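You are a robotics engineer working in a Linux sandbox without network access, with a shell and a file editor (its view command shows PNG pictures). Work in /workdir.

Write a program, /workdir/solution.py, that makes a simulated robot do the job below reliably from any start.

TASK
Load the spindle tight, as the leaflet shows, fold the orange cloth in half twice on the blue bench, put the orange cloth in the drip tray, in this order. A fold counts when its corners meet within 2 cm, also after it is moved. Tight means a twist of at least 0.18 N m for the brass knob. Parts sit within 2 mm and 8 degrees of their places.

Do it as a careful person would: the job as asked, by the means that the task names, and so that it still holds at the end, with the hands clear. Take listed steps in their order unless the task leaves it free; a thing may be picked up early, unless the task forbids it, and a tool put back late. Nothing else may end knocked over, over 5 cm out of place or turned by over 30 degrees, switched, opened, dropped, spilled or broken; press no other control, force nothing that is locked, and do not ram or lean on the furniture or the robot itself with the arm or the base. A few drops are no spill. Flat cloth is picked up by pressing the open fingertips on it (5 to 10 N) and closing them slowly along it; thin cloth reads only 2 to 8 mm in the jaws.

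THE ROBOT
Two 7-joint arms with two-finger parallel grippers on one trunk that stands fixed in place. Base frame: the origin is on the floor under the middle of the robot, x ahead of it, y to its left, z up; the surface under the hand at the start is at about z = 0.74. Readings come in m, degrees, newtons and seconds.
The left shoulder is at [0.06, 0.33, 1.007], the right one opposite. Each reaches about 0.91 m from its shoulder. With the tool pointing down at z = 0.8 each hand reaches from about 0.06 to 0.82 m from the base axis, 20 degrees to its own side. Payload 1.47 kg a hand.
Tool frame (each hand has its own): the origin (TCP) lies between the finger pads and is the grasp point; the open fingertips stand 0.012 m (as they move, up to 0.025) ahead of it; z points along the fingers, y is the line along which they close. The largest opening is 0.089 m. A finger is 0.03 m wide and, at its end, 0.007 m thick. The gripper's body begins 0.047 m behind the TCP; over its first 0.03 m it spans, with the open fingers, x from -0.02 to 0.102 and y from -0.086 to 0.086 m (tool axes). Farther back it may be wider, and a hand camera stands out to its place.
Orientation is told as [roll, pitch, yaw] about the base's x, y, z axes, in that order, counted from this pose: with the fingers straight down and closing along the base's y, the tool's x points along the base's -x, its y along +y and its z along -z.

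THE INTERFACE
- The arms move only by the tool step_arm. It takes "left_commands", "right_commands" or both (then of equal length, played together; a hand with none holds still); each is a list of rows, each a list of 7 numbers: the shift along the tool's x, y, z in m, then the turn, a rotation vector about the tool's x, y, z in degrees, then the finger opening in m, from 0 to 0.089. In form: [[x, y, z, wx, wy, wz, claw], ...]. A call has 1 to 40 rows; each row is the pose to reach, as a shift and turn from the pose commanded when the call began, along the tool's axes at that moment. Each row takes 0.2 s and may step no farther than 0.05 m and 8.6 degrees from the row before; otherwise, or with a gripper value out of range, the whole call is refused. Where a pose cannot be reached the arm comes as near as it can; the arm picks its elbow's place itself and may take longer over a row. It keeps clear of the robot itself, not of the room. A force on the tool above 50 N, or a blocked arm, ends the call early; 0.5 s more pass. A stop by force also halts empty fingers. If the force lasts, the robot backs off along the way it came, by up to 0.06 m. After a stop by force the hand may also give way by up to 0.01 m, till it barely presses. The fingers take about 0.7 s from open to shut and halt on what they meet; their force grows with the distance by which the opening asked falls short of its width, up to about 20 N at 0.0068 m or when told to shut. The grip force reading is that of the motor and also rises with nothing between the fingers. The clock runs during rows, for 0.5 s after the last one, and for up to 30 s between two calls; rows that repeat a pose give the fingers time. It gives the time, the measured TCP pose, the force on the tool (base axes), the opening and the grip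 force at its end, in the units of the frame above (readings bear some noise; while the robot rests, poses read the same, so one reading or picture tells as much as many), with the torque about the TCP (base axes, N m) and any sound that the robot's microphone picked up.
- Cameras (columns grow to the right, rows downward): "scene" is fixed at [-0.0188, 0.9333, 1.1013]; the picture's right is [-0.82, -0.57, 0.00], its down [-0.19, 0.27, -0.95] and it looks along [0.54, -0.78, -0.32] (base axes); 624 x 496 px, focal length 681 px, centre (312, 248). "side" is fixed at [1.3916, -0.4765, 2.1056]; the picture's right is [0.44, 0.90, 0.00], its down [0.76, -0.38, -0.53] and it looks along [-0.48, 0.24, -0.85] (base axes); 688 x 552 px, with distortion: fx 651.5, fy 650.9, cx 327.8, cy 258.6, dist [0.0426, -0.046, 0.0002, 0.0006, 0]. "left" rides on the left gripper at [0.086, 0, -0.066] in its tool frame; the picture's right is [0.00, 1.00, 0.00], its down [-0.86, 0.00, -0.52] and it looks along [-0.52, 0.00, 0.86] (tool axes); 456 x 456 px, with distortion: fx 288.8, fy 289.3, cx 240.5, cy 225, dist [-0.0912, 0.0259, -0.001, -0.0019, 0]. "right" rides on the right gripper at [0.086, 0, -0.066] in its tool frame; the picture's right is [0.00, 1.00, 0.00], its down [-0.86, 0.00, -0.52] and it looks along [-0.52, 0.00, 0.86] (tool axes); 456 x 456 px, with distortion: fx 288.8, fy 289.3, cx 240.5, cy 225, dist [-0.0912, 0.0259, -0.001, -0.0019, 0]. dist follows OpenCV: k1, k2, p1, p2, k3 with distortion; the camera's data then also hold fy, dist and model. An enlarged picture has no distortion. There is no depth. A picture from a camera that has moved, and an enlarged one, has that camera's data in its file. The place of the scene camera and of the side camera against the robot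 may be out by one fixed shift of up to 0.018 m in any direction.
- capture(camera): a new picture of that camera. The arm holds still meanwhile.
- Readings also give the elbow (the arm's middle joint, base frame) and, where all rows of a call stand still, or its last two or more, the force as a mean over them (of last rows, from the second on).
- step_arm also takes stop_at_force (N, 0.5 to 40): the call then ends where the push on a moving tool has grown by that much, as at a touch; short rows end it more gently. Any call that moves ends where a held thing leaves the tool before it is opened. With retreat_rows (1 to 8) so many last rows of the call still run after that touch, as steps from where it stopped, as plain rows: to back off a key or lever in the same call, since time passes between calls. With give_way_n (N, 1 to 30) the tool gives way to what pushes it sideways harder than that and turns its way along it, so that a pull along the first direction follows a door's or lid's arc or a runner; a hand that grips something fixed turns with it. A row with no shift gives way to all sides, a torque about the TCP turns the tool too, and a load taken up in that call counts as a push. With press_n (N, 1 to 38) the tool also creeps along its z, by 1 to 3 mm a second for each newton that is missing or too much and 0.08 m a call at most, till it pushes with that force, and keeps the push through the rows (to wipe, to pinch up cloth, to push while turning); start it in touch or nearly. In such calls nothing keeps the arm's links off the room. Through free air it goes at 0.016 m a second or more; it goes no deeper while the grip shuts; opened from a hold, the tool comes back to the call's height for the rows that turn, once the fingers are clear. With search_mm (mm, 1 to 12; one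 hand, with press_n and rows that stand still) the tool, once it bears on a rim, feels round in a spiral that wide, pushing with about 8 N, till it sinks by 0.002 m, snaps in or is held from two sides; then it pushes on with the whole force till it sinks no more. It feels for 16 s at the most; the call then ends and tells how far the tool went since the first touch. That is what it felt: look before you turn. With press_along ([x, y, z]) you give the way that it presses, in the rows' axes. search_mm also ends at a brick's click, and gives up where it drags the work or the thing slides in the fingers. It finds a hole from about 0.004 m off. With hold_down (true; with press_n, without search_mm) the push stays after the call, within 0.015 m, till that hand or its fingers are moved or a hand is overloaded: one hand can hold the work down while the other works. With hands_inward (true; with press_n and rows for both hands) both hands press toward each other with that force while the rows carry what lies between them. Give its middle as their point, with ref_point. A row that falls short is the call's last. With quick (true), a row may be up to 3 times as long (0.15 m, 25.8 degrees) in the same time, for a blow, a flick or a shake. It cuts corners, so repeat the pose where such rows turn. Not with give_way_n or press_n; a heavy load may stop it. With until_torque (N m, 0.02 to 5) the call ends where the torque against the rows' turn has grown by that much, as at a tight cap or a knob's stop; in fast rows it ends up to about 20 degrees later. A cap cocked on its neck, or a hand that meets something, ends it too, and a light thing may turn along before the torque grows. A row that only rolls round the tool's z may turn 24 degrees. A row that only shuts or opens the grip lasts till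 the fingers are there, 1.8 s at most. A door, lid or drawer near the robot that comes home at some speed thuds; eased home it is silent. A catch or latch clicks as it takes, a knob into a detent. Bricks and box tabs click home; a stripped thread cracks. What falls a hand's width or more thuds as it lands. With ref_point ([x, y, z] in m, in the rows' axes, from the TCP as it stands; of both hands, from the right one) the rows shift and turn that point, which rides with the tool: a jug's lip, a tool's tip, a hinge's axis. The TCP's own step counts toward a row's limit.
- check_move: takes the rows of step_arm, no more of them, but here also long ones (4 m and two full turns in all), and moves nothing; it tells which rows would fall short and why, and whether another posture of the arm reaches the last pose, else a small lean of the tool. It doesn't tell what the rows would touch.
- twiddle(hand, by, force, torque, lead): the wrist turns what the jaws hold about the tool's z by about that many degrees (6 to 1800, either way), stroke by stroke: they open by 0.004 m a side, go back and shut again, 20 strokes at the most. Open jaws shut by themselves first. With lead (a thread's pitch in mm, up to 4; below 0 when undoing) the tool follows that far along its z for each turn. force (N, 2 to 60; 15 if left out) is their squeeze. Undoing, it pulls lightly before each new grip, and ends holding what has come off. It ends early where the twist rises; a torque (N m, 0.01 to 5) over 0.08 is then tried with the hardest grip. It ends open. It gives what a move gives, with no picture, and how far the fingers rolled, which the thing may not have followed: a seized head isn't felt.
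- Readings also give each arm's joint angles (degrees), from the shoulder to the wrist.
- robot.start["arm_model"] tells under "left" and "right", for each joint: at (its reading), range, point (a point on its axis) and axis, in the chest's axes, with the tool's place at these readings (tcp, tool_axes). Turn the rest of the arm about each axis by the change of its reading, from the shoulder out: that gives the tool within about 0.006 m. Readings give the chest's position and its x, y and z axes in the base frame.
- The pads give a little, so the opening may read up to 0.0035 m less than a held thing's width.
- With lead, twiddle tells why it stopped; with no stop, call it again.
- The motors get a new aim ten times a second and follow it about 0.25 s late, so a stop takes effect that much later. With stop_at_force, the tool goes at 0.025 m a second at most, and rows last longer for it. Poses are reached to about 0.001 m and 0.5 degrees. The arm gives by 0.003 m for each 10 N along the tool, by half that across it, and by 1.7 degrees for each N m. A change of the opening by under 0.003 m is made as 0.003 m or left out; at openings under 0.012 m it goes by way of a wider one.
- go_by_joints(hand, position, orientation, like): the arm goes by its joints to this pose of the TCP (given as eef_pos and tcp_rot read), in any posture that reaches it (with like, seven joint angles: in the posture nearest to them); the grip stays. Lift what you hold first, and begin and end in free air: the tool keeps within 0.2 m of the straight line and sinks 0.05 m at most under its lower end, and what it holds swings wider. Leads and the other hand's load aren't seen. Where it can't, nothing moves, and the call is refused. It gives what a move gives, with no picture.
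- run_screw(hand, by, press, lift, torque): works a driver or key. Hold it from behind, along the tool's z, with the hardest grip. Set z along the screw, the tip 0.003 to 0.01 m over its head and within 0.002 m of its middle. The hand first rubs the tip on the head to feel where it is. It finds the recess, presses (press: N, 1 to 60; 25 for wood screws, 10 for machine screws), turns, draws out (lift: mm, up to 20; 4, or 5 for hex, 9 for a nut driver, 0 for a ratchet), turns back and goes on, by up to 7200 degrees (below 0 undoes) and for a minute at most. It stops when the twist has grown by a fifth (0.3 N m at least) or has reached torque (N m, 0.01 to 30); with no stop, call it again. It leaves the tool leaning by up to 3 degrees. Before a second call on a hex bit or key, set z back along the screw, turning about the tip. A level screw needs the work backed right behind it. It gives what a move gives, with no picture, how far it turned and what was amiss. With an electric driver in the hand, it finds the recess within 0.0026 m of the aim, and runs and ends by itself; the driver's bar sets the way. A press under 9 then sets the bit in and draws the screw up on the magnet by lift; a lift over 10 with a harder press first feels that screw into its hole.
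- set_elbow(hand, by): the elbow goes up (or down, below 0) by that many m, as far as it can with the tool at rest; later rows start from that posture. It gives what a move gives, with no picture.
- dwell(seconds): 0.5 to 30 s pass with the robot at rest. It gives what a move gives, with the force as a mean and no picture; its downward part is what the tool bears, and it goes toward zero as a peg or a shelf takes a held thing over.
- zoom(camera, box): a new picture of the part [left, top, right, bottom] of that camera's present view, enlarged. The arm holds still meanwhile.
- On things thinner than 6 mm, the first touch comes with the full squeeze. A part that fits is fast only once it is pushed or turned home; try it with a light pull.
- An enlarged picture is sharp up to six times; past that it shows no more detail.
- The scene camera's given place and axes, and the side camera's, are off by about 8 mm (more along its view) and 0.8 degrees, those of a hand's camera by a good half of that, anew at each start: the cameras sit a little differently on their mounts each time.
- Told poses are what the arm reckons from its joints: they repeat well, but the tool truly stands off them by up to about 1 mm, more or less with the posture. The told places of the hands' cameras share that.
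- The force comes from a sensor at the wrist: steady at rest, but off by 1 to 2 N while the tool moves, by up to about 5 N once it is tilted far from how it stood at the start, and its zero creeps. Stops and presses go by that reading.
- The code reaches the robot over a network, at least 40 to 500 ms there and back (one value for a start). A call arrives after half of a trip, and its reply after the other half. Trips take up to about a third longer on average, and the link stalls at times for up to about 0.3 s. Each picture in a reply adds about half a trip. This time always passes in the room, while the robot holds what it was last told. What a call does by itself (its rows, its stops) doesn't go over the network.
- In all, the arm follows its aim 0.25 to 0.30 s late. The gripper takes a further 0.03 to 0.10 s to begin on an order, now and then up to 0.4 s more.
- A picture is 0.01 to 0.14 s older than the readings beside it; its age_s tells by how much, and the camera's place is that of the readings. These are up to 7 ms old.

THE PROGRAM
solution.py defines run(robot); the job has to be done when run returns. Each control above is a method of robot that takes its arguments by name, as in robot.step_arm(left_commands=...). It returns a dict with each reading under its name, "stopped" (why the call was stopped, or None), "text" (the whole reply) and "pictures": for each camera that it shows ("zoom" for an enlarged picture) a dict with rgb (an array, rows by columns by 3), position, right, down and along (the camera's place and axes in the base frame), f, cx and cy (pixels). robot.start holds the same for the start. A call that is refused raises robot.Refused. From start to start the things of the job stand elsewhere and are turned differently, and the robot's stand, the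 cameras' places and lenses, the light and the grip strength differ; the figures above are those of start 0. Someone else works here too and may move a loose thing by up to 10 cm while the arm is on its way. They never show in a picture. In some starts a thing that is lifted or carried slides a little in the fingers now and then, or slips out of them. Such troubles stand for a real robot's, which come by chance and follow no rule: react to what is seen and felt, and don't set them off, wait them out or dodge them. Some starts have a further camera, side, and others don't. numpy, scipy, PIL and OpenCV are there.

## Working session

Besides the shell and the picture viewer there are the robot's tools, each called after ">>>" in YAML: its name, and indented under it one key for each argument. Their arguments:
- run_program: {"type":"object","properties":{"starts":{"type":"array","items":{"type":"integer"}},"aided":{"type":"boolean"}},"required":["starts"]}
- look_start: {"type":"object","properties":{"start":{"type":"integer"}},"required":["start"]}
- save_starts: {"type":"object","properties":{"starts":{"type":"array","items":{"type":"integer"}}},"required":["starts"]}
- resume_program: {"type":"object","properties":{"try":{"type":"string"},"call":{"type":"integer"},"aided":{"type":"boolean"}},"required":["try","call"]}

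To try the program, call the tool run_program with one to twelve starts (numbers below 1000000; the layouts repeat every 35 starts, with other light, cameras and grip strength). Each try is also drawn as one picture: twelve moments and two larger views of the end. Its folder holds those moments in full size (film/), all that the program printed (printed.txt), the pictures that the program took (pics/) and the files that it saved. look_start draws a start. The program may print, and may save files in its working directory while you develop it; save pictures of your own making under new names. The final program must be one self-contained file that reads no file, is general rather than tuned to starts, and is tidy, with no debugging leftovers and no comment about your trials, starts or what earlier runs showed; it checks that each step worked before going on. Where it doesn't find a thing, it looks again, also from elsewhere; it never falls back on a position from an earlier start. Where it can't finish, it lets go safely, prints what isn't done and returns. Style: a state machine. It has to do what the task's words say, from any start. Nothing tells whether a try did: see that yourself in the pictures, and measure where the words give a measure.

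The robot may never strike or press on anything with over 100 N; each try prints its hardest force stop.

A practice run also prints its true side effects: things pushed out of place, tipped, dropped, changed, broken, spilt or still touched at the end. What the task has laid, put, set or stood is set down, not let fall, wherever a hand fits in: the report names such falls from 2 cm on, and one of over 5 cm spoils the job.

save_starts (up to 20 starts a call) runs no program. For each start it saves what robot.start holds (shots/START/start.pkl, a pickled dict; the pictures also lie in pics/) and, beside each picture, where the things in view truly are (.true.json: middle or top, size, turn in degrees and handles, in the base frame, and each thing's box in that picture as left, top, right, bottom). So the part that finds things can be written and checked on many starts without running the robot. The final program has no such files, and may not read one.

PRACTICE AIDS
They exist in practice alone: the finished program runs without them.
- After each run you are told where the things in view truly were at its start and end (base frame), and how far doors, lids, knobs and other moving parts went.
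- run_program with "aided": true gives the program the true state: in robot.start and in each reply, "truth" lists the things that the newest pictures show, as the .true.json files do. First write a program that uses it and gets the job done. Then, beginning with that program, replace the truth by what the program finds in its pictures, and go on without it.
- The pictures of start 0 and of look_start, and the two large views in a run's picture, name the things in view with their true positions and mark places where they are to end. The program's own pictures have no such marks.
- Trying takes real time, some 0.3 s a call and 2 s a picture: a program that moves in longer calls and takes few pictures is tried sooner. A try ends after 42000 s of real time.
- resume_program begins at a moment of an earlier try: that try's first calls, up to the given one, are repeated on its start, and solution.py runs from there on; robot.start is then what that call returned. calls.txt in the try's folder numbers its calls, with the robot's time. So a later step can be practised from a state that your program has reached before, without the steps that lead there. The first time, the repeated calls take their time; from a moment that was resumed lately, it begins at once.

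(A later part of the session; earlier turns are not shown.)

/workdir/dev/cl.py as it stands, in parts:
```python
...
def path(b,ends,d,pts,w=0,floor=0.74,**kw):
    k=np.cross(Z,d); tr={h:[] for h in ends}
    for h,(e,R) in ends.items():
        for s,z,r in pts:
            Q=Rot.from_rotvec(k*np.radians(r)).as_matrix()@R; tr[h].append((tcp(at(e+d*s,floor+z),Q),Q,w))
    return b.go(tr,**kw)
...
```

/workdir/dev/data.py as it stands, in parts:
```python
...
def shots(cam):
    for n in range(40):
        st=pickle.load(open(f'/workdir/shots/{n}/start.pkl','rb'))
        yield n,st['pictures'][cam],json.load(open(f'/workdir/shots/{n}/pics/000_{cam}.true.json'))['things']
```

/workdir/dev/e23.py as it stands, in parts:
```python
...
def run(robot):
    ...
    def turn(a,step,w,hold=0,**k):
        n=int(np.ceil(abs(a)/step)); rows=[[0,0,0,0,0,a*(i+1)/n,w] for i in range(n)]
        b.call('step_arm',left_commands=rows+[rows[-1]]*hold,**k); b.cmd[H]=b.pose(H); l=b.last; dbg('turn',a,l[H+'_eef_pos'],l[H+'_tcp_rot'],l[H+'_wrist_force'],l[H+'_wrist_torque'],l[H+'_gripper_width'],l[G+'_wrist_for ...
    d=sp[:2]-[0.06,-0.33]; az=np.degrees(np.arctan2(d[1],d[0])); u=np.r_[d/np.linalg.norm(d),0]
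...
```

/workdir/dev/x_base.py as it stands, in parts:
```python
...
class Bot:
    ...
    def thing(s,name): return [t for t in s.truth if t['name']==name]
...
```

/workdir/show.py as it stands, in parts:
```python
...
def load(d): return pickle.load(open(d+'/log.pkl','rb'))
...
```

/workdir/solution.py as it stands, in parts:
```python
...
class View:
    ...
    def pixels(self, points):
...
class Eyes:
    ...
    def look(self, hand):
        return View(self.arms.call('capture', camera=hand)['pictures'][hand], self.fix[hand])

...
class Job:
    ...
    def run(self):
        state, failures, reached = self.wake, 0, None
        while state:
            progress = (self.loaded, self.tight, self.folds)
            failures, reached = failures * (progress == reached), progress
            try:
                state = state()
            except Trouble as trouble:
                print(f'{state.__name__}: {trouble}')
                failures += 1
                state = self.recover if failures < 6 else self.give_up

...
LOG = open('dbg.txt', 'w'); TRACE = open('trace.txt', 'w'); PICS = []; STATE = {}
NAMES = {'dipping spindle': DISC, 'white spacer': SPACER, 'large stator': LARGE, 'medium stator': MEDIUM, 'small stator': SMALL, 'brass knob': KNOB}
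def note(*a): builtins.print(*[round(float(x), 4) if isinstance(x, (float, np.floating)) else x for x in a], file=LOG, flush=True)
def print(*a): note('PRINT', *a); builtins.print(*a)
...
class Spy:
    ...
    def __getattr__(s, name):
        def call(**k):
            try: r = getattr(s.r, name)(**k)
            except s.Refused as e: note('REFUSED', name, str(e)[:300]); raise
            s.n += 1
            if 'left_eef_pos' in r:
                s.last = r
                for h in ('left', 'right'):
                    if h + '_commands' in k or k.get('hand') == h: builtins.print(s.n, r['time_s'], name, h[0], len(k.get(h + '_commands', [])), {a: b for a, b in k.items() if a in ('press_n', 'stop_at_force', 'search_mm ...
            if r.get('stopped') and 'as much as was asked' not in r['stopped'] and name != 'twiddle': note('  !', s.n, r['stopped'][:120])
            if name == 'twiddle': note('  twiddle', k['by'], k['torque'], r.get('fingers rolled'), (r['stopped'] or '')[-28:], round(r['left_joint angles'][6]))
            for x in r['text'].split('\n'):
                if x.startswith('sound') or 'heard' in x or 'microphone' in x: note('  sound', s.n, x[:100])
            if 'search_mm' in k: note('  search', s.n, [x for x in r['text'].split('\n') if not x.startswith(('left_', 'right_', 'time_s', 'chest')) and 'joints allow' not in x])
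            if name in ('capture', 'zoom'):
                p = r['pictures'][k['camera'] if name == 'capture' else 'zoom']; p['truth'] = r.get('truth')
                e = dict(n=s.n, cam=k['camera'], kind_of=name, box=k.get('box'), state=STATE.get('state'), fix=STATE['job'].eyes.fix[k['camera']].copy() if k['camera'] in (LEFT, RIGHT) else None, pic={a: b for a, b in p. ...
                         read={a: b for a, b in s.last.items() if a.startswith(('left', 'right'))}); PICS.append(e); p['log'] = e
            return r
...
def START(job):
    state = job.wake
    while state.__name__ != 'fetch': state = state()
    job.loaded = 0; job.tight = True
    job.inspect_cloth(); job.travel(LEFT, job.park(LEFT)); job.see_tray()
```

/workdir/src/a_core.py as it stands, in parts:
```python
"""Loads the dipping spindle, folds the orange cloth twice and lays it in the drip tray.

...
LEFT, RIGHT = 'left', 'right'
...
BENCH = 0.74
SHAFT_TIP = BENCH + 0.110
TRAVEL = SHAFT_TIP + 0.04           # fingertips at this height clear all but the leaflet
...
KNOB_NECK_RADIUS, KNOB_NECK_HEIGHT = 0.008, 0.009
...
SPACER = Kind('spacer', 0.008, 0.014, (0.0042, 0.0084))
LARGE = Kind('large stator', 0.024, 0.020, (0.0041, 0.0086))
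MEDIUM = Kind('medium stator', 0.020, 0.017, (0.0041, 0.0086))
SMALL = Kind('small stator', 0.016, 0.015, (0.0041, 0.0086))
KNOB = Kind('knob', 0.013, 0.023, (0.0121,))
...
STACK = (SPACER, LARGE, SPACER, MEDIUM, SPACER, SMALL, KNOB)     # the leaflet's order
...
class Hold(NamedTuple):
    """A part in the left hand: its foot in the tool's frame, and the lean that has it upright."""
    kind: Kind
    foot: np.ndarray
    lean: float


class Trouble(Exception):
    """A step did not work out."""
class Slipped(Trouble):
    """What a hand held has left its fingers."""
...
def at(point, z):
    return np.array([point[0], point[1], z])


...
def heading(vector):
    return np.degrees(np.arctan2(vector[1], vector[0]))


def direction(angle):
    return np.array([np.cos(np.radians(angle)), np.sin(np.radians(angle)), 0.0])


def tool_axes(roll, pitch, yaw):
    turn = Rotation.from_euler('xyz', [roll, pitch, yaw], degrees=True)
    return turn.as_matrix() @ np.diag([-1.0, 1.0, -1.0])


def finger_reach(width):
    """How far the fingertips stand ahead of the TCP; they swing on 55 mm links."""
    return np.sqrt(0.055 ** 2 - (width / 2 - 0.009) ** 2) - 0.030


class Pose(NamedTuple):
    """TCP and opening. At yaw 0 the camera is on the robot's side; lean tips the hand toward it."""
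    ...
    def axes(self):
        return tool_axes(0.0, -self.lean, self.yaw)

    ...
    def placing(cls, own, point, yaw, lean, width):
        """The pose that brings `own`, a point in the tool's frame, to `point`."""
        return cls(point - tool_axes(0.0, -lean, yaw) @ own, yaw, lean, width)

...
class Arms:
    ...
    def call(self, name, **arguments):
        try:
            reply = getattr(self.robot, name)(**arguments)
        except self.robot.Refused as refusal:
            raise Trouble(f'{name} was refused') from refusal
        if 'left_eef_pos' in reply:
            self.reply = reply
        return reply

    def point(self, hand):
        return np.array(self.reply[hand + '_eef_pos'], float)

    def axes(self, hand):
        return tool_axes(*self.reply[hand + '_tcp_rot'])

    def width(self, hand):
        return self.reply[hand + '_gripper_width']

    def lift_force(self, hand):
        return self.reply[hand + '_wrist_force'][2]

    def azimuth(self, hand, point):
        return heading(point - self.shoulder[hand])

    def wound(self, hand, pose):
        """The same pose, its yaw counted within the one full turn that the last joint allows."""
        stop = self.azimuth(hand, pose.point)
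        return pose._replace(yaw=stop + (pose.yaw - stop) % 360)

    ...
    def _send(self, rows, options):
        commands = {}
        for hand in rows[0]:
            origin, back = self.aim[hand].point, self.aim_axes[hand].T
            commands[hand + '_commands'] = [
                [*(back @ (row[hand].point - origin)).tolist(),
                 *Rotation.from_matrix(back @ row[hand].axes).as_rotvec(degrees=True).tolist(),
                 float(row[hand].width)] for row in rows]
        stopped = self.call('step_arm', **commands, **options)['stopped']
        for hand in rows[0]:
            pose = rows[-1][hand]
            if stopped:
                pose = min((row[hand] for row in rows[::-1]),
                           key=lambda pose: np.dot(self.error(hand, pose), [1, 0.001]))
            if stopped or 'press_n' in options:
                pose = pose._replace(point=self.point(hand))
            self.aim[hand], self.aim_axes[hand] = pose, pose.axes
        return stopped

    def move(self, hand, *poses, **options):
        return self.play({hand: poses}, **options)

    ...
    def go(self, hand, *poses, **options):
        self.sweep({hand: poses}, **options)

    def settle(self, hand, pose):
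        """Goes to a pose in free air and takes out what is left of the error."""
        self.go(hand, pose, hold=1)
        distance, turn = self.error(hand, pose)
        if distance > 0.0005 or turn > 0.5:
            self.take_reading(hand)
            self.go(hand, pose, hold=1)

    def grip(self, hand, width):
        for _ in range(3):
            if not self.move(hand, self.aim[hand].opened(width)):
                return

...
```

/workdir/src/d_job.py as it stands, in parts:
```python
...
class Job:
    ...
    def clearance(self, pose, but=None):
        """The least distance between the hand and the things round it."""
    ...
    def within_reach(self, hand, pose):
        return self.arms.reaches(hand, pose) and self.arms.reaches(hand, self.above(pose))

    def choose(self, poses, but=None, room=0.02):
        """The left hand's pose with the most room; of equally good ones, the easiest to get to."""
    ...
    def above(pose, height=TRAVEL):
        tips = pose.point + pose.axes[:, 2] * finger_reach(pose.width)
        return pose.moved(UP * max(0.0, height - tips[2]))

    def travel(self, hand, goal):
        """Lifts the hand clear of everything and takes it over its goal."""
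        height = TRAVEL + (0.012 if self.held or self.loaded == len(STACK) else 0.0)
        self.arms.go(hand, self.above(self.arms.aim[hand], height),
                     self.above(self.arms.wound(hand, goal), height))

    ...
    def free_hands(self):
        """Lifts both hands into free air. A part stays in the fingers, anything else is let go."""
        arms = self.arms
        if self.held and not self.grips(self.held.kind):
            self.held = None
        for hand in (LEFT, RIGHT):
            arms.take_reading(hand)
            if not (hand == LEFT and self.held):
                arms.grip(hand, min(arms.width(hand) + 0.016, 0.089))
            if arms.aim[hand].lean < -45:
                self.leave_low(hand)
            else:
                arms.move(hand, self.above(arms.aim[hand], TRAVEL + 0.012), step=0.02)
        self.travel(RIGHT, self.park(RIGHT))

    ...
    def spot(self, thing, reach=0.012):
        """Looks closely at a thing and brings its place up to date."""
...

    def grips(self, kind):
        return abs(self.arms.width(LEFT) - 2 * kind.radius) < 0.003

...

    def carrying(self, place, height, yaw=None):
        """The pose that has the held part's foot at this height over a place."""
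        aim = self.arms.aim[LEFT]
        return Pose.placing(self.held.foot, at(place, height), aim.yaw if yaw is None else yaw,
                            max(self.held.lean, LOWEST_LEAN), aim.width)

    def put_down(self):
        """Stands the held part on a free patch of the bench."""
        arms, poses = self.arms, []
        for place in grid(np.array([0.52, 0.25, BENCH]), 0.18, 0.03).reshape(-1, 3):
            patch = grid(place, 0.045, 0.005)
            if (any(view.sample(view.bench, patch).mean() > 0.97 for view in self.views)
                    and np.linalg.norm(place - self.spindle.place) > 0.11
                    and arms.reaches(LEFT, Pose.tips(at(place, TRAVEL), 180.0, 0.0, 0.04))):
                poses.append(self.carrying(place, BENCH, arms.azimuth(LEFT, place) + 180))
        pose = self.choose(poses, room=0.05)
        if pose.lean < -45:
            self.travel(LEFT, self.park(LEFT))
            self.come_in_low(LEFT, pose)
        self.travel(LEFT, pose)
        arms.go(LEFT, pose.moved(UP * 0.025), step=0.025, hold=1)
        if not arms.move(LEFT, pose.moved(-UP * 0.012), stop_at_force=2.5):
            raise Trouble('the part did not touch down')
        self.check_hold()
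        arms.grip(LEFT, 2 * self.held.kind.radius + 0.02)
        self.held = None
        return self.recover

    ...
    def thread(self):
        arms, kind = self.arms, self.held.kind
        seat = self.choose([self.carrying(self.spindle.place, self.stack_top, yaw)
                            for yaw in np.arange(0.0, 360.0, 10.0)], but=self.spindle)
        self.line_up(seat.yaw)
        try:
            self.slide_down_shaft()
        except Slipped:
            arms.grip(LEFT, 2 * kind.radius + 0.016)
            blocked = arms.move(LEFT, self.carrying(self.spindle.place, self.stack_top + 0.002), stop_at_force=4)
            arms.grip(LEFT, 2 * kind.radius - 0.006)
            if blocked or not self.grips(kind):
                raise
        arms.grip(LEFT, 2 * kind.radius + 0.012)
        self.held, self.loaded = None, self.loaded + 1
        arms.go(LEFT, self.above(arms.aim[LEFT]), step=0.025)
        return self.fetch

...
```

```bash
cd /workdir && sed -i 's/return heading(point - self.shoulder\[hand\])/return heading(np.subtract(point[:2], self.shoulder[hand][:2]))/' src/a_core.py && cat > dev/mock.py <<'E'
"""Crude stand-in for the robot, only to exercise the program's logic: python3 dev/mock.py START [event...]"""
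import sys,os,pickle,json,numpy as np,cv2
from scipy.spatial.transform import Rotation as Ro
os.makedirs('/tmp/mock',exist_ok=True); os.chdir('/tmp/mock')
G={'__name__':'solution'}; exec(compile(open('/workdir/solution.py').read(),'/workdir/solution.py','exec'),G)
UP=np.array([0,0,1.]); B=0.74; D=G['direction']; reach=G['finger_reach']
NAMES={'dipping spindle':'DISC','white spacer':'SPACER','large stator':'LARGE','medium stator':'MEDIUM','small stator':'SMALL','brass knob':'KNOB'}
class P:
    def __init__(s,name,c): s.name=name; s.k=G[NAMES[name]]; s.c=np.array([c[0],c[1],B+s.k.height/2]); s.a=UP.copy(); s.on=False
    def low(s): return s.c[2]-abs(s.a[2])*s.k.height/2-np.sqrt(max(0,1-s.a[2]**2))*s.k.radius
class Mock:
    class Refused(Exception): pass
    def __init__(s,n,events):
        s.start=pickle.load(open(f'/workdir/shots/{n}/start.pkl','rb')); s.ev=events; s.t=0; s.grasps=0; s.tw=0; s.press=0
        T={}
        for cam in ('side','scene','right','left'):
            f=f'/workdir/shots/{n}/pics/000_{cam}.true.json'
            if os.path.exists(f):
                for t in json.load(open(f))['things']:
                    if 'centre' in t: T[(t['name'],tuple(t['centre']))]=t
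        T=list(T.values()); s.parts=[P(t['name'],t['centre']) for t in T if t['name'] in NAMES]; s.sp=[p for p in s.parts if p.name=='dipping spindle'][0]
        g=lambda n,d: ([t for t in T if t['name']==n] or [d])[0]
        t=g('leaflet',dict(centre=[.85,.25,0],yaw=-90)); s.ln=D(t['yaw']+90); s.le=np.r_[t['centre'][:2],B]-s.ln*0.0965
        t=g('drip tray',dict(centre=[.5,-.45,0],yaw=-80)); s.tray=(np.r_[t['centre'][:2],B+.02],t['yaw'])
        s.cloth=[np.r_[g('orange cloth',0)['centre'][:2],B+.002],4.,.297,.286]; s.pinched=False
        s.p={h:np.array(s.start[h+'_eef_pos']) for h in ('left','right')}; s.A={h:G['tool_axes'](*s.start[h+'_tcp_rot']) for h in s.p}; s.w={h:.0888 for h in s.p}; s.held=None; s.f={h:0 for h in s.p}; s.engaged=False
    def reply(s,stopped=None,**k):
        s.t+=1; r=dict(stopped=stopped,text='',time_s=s.t,pictures={},**k)
        for h in s.p: r.update({h+'_eef_pos':s.p[h].round(4).tolist(),h+'_tcp_rot':Ro.from_matrix(s.A[h]@np.diag([-1.,1,-1])).as_euler('xyz',degrees=True).round(1).tolist(),h+'_gripper_width':s.w[h],h+'_wrist_force':[0,0,s.f[h]],h+'_wrist_torque':[0,0,0],h+'_grip_force':0,h+'_joint angles':[0]*7})
        return r
    def event(s,name):
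        for e in s.ev:
            if e.startswith(f'{name}{s.grasps}'): s.ev.remove(e); return e
    def support(s,c,me=None):
        if np.linalg.norm((c-s.sp.c)[:2])<0.006: return max(p.c[2]+p.k.height/2 for p in s.parts if p is not me and (p.on or p is s.sp))
        return B
    def drop(s):
        p=s.held; s.held=None; z=s.support(p.c,p); p.on=z>B
        if p.on: p.c[:2]=s.sp.c[:2]
        p.a=UP*np.sign(p.a[2]) if abs(p.a[2])>0.7 else G['unit'](p.a*[1,1,0]); p.c[2]+=z-p.low()
    def put(s,h,p,A):
        s.p[h],s.A[h]=p,A
        if h=='left' and s.held: s.held.c=p+A@s.rel[0]; s.held.a=A@s.rel[1]
    def step_arm(s,stop_at_force=None,press_n=None,hold_down=None,**k):
        C={h:k[h+'_commands'] for h in s.p if h+'_commands' in k}; base={h:(s.p[h].copy(),s.A[h].copy()) for h in C}
        for h in C:
            R=np.array([[0]*7]+C[h]); assert 1<=len(C[h])<=40
            if np.linalg.norm(np.diff(R[:,:3],axis=0),axis=1).max()>0.05 or max(np.degrees((Ro.from_rotvec(a,degrees=True).inv()*Ro.from_rotvec(b,degrees=True)).magnitude()) for a,b in zip(R[:-1,3:6],R[1:,3:6]))>8.6 or not 0<=R[:,6].min()<=R[:,6].max()<=0.089: raise s.Refused('row too long')
        for i in range(len(C[h])):
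            for h in C:
                row=np.array(C[h][i]); p=base[h][0]+base[h][1]@row[:3]; A=base[h][1]@Ro.from_rotvec(row[3:6],degrees=True).as_matrix(); old=s.p[h]; s.f[h]=20 if hold_down else 0
                if s.engaged and h=='left' and s.held and p[2]>old[2]: s.f[h]=-5; p=old
                s.put(h,p,A); w=row[6]; tip=p+A[:,2]*reach(s.w[h])
                if h=='left' and s.held:
                    q=s.held
                    if w>s.w[h]+0.002: s.drop(); s.engaged=False; s.w[h]=w; continue
                    e=q.low()>B+0.05 and s.event('slip') or q.low()<0.83 and s.support(q.c,q)>B and s.event('shaft')
                    if e:
                        if 'lie' in e: q.a=D(40); q.c+=[0.02,0.03,0]
                        if 'flip' in e: q.a=-UP
                        if 'leaf' in e: q.a=np.cross(UP,s.ln); q.c=s.le-s.ln*0.58*q.k.radius-q.a*0.1
                        s.drop(); s.w[h]=w; return s.reply('the held thing left the tool')
                    z=s.support(q.c,q); z=0.8485 if q.name=='brass knob' and z>B else z
                    if q.low()<z-1e-6 and stop_at_force: s.put(h,p+UP*(z-q.low()),A); s.engaged=z==0.8485; return s.reply('as much as was asked')
                    continue
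                if stop_at_force and p[2]<old[2]:
                    z=B+0.008+0.0135 if h=='right' else s.support(tip) if s.w[h]<0.01 else B
                    if tip[2]<z: s.put(h,p+UP*(z-tip[2]),A); return s.reply('as much as was asked')
                for q in s.parts if h=='left' else []:
                    l=A.T@(q.c-tip)
                    if q is not s.sp and abs(l[1])<0.01 and abs(l[0])<0.016:
                        if -0.05>l[2] or l[2]>0.002:
                            if 0<l[2]<0.05 and not q.on and s.event('move'): q.c+=[-0.03,0.04,0]
                            continue
                        size=q.k.height if abs(A[:,1]@q.a)>0.8 else 2*q.k.radius
                        if w<size and l[2]>-0.017: s.held=q; q.on=False; q.c-=A[:,1]*l[1]; s.rel=(A.T@(q.c-p),A.T@q.a); w=size; s.grasps+=1
                if press_n and w<0.004 and tip[2]<B+0.03: w=0.0045; s.pinched=True
                if s.pinched and w<0.004: w=0.0045
                if s.pinched and w>0.015 and not press_n:
                    s.pinched=False; c=s.cloth
                    if c[2]>0.2: c[2]/=2; c[0][0]=0.46
                    elif c[3]>0.2: c[3]/=2; c[0][1]+=0.04
                    else: s.cloth=[s.tray[0]-UP*0.008,s.tray[1],c[2],c[3]]
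                s.w[h]=w
        return s.reply()
    def go_by_joints(s,hand,position,orientation,like): s.put(hand,np.array(position),G['tool_axes'](*orientation)); return s.reply()
    def twiddle(s,**k): s.tw+=1; return s.reply('the twist at the wrist rose to the torque asked for' if s.tw>1 else None)
    def dwell(s,**k): return s.reply()
    def picture(s,h,f,cx,cy):
        sin,cos=np.sin(np.radians(31.1)),np.cos(np.radians(31.1)); M=s.A[h]@np.array([[0,1,0],[-cos,0,-sin],[-sin,0,cos]]).T
        pic=dict(position=s.p[h]+s.A[h]@[.086,0,-.066],right=M[:,0],down=M[:,1],along=M[:,2],f=f,cx=cx,cy=cy); v=G['View'](pic,np.array([.003,-.002,.006,.005,-.004,.003]))
        im=np.full((456,456,3),110,np.uint8)
        def poly(X,col):
            X=np.vstack([np.linspace(a,b,12 if len(X)<9 else 1) for a,b in zip(X,np.roll(X,1,0))]); X=X[(X-v.centre)@v.axes[:,2]>0.02]
            if len(X)>2: cv2.fillConvexPoly(im,cv2.convexHull(np.round(v.pixels(X)*16).astype(np.int32)),col,cv2.LINE_AA,4)
        def rect(c,yaw,a,b): return np.array([c+D(yaw)*i*a/2+D(yaw+90)*j*b/2 for i,j in ((1,1),(1,-1),(-1,-1),(-1,1))])
        def circ(c,a,r): u=G['unit'](np.cross(a,[.3,.5,.8])); t=np.linspace(0,2*np.pi,48)[:,None]; return c+r*(np.cos(t)*u+np.sin(t)*np.cross(a,u))
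        for x in np.arange(.25,.95,.1):
            for y in np.arange(-.65,.55,.1): poly(rect(np.array([x,y,B]),0,.104,.104),(125,160,185))
        poly(rect(s.tray[0],s.tray[1],.225,.225),(190,190,190)); poly(rect(*s.cloth),(235,135,60))
        l=np.cross(UP,s.ln)*.21; up=s.ln*.153+UP*.265; poly(np.array([s.le+l,s.le-l,s.le-l+up,s.le+l+up]),(225,222,215))
        for q in sorted(s.parts,key=lambda q:q.c[2]):
            k=q.k; e=q.a*k.height/2; side,top={'w':((200,200,195),(240,240,235)),'d':((90,90,95),(200,200,200)),'b':((150,120,30),(235,200,80))}.get(q.name[0],((35,40,45),(120,85,60)))
            up=np.sign((v.centre-q.c)@q.a); lo=q.c-e+q.a*0.009*(q.name[0]=='b'); poly(np.vstack([circ(lo,q.a,k.radius),circ(q.c+e,q.a,k.radius)]),side)
            if q.name[0]=='b' and (up<0 or not q.a[2]): poly(np.vstack([circ(lo,q.a,.0085),circ(q.c-e,q.a,.0085)]),(120,100,30))
            rings=((0.0121,),(.0042,.0085))[up<0] if q.name[0]=='b' else k.rings if q.name[0] in 'wd' else (*k.rings,k.radius)
            for r in rings[::-1]: poly(circ(q.c+e*up,q.a,r),(30,30,30) if r<0.005 else top if r==rings[-1] else (210,210,210))
        poly(np.vstack([circ(np.r_[s.sp.c[:2],max(.7480,min(.85,s.support(s.sp.c)))],UP,.004),circ(np.r_[s.sp.c[:2],.85],UP,.004)]),(150,150,150))
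        pic['rgb']=np.clip(im+np.random.normal(0,2,im.shape),0,255).astype(np.uint8); return pic
    def truth(s): return [dict(name=p.name,centre=p.c.copy(),tilt=round(np.degrees(np.arccos(np.clip(p.a[2],-1,1))))) for p in s.parts]
    def capture(s,camera): r=s.reply(truth=s.truth()); r['pictures'][camera]=s.picture(camera,288.8,240.5,225); return r
    def zoom(s,camera,box):
        assert 0<=box[0]<box[2]<=456 and 0<=box[1]<box[3]<=456,box
        z=456/(box[2]-box[0]); r=s.reply(truth=s.truth()); r['pictures']['zoom']=s.picture(camera,288.8*z,(240.5-box[0])*z,(225-box[1])*z); return r
m=Mock(int(sys.argv[1]),sys.argv[2:]); G['run'](m)
print('stack',[p.name for p in sorted(m.parts,key=lambda p:p.c[2]) if p.on],'unused events',m.ev)
E
cat > mk2 <<'E'
#!/bin/bash
# mk2 START events...: runs the mock and prints the log compactly
cd /workdir; python3 dev/mock.py "$@" | tail -1; awk '/^\[/{printf "%s ",substr($2,1,7);next}/twiddle|pinch/{next}{print substr($0,1,220)}' /tmp/mock/dbg.txt
E
chmod +x mk2; ./bld a_core b_view c_vision d_job z_dev; time ./mk2 0
```

```text
stack [] unused events []
wake survey rkdir/dev/mock.py", line 111, in capture
    def capture(s,camera): r=s.reply(truth=s.truth()); r['pictures'][camera]=s.picture(camera,288.8,240.5,225); return r
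  File "/workdir/dev/mock.py", line 106, in picture
    rings=((0.0121,),(.0042,.0085))[up<0] if q.name[0]=='b' else k.rings if q.name[0] in 'wd' else (*k.rings,k.radius)
TypeError: tuple indices must be integers or slices, not numpy.bool
seats [] spot errs [0.0, 0.0] time 3 pics 0
real	0m0.813s
user	0m0.835s
sys	0m0.086s
```

```bash
cd /workdir && sed -i 's/\[up<0\] if/[int(up<0)] if/' dev/mock.py && python3 - <<'E'
s=open('src/a_core.py').read()
s=s.replace('''    """A part in the left hand: its foot in the tool's frame, and the lean that has it upright."""
    kind: Kind
''','''    """A part in the left hand: its foot in the tool's frame, and the lean that has that lowest."""
    kind: Kind
    width: float
''')
open('src/a_core.py','w').write(s)
s=open('src/d_job.py').read()
old=s[s.index('    def grips(self, kind):'):s.index('    def carrying(self')]
new='''    def grips(self, width):
        return abs(self.arms.width(LEFT) - width) < 0.003

    def check_hold(self):
        if not self.grips(self.held.width):
            raise Slipped(f'the {self.held.kind.name} has left the fingers')

    def foot(self):
        return self.arms.point(LEFT) + self.arms.axes(LEFT) @ self.held.foot

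    def grasps(self, part, by_ends):
        """The poses that grip a part, with the fingers still open round it."""
        kind, yaws = part.kind, np.arange(0.0, 360.0, 10.0)
        width = kind.height if by_ends else 2 * kind.radius
        reach = finger_reach(width)
        if part.stands:
            # Leaning lets the shaft pass beside the palm while the stack is low.
            leans = [0.0] if kind is KNOB else [22.0] if self.stack_top < SHAFT_TIP - 0.07 else [0.0, 22.0]
            return [Pose.placing([0.0, 0.0, reach],
                                 part.place + UP * (0.011 if kind is KNOB else 0.0068 if lean else 0.003),
                                 yaw, lean, width + 0.016) for yaw, lean in product(yaws, leans)]
        if by_ends:
            return [Pose.placing([offset, 0.0, reach - 0.005], part.centre, heading(part.axis) + turn,
                                 0.0, width + 0.016) for offset, turn in product((-0.013, 0.013), (90, 270))]
        if kind is KNOB:
            head = at(part.place + part.axis * KNOB_NECK_HEIGHT / 2, BENCH + kind.radius)
            return [Pose.placing([-0.003, 0.0, reach - 0.005], head, yaw, 18.0, width + 0.02)
                    for yaw in (yaws if part.axis[2] else [heading(part.axis) + 180])]
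        return [Pose.placing([-0.007, 0.0, reach - 0.005], part.centre, heading(part.axis) + turn,
                             0.0, width + 0.02) for turn in (0, 180)]

    def fetch(self):
        """Picks up the next part. One that has fallen over is to be stood up, or first moved clear."""
        arms, kind = self.arms, STACK[self.loaded]
        options = [thing for thing in self.loose if thing.kind is kind]
        if not options:
            raise Trouble(f'the {kind.name} is nowhere to be seen')
        part = min(options, key=lambda thing: (thing.stands, np.linalg.norm(thing.place - self.spindle.place)))
        by_ends = not part.axis[2] and not any(self.within_reach(LEFT, pose) and self.clearance(pose, part) > 0.004
                                               for pose in self.grasps(part, False))
        width = kind.height if by_ends else 2 * kind.radius
        grasp = self.choose(self.grasps(part, by_ends), but=part)
        self.travel(LEFT, grasp)
        for height in (0.025, 0.01):
            self.spot(part)
            grasp = min((arms.wound(LEFT, pose) for pose in self.grasps(part, by_ends)),
                        key=lambda pose: abs(pose.yaw - grasp.yaw) + abs(pose.lean - grasp.lean)
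                        + np.linalg.norm(pose.point - grasp.point))
            arms.settle(LEFT, self.above(grasp, BENCH + part.height + height))
        if arms.move(LEFT, grasp, stop_at_force=6):
            raise Trouble('the fingers met something')
        arms.grip(LEFT, 0.0 if kind is KNOB else width - 0.008)
        if not self.grips(width):
            raise Trouble(f'the fingers missed the {kind.name}')
        foot, lean = part.place, grasp.lean
        if not (part.stands or by_ends):
            foot, lean = part.centre + direction(grasp.yaw) * kind.height / 2, lean - 90
        self.held = Hold(kind, width, arms.axes(LEFT).T @ (foot - arms.point(LEFT)) * [1, 0, 1], lean)
        self.loose.remove(part)
        arms.go(LEFT, self.above(arms.aim[LEFT], TRAVEL + 0.012), step=0.025)
        if not part.stands:
            return self.put_down
        return self.hold_base if kind is KNOB else self.thread

'''
s=s.replace(old,new)
s=s.replace("not self.grips(self.held.kind):","not self.grips(self.held.width):").replace("if blocked or not self.grips(kind):","if blocked or not self.grips(2 * kind.radius):")
s=s.replace("arms.grip(LEFT, 2 * self.held.kind.radius + 0.02)","arms.grip(LEFT, self.held.width + 0.02)")
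open('src/d_job.py','w').write(s)
E
./bld a_core b_view c_vision d_job z_dev; time ./mk2 0
```

```text
stack ['white spacer'] unused events []
wake survey seen 6 views 6 missing ['large stator'] maxerr 218 
calibra fix [2.5, -0.7, 9.0] [ 0.73 -0.08 -0.06]
survey seen 6 views 6 missing ['large stator'] maxerr 214 
fetch thread fetch PRINT fetch: the large stator is nowhere to be seen
recover survey seen 6 views 5 missing ['large stator'] maxerr 187 
fetch PRINT fetch: the large stator is nowhere to be seen
recover survey seen 6 views 5 missing ['large stator'] maxerr 187 
fetch PRINT fetch: the large stator is nowhere to be seen
recover survey seen 6 views 5 missing ['large stator'] maxerr 187 
fetch PRINT fetch: the large stator is nowhere to be seen
recover survey seen 6 views 5 missing ['large stator'] maxerr 187 
fetch PRINT fetch: the large stator is nowhere to be seen
recover survey seen 6 views 5 missing ['large stator'] maxerr 187 
fetch PRINT fetch: the large stator is nowhere to be seen
give_up PRINT Not done: the spindle is not loaded tight; the cloth is not folded twice; the cloth is not in the drip tray.
seats [0.0] spot errs [0.8, 0.8] time 304 pics 206
real	1m34.702s
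user	1m32.927s
sys	0m1.259s
```

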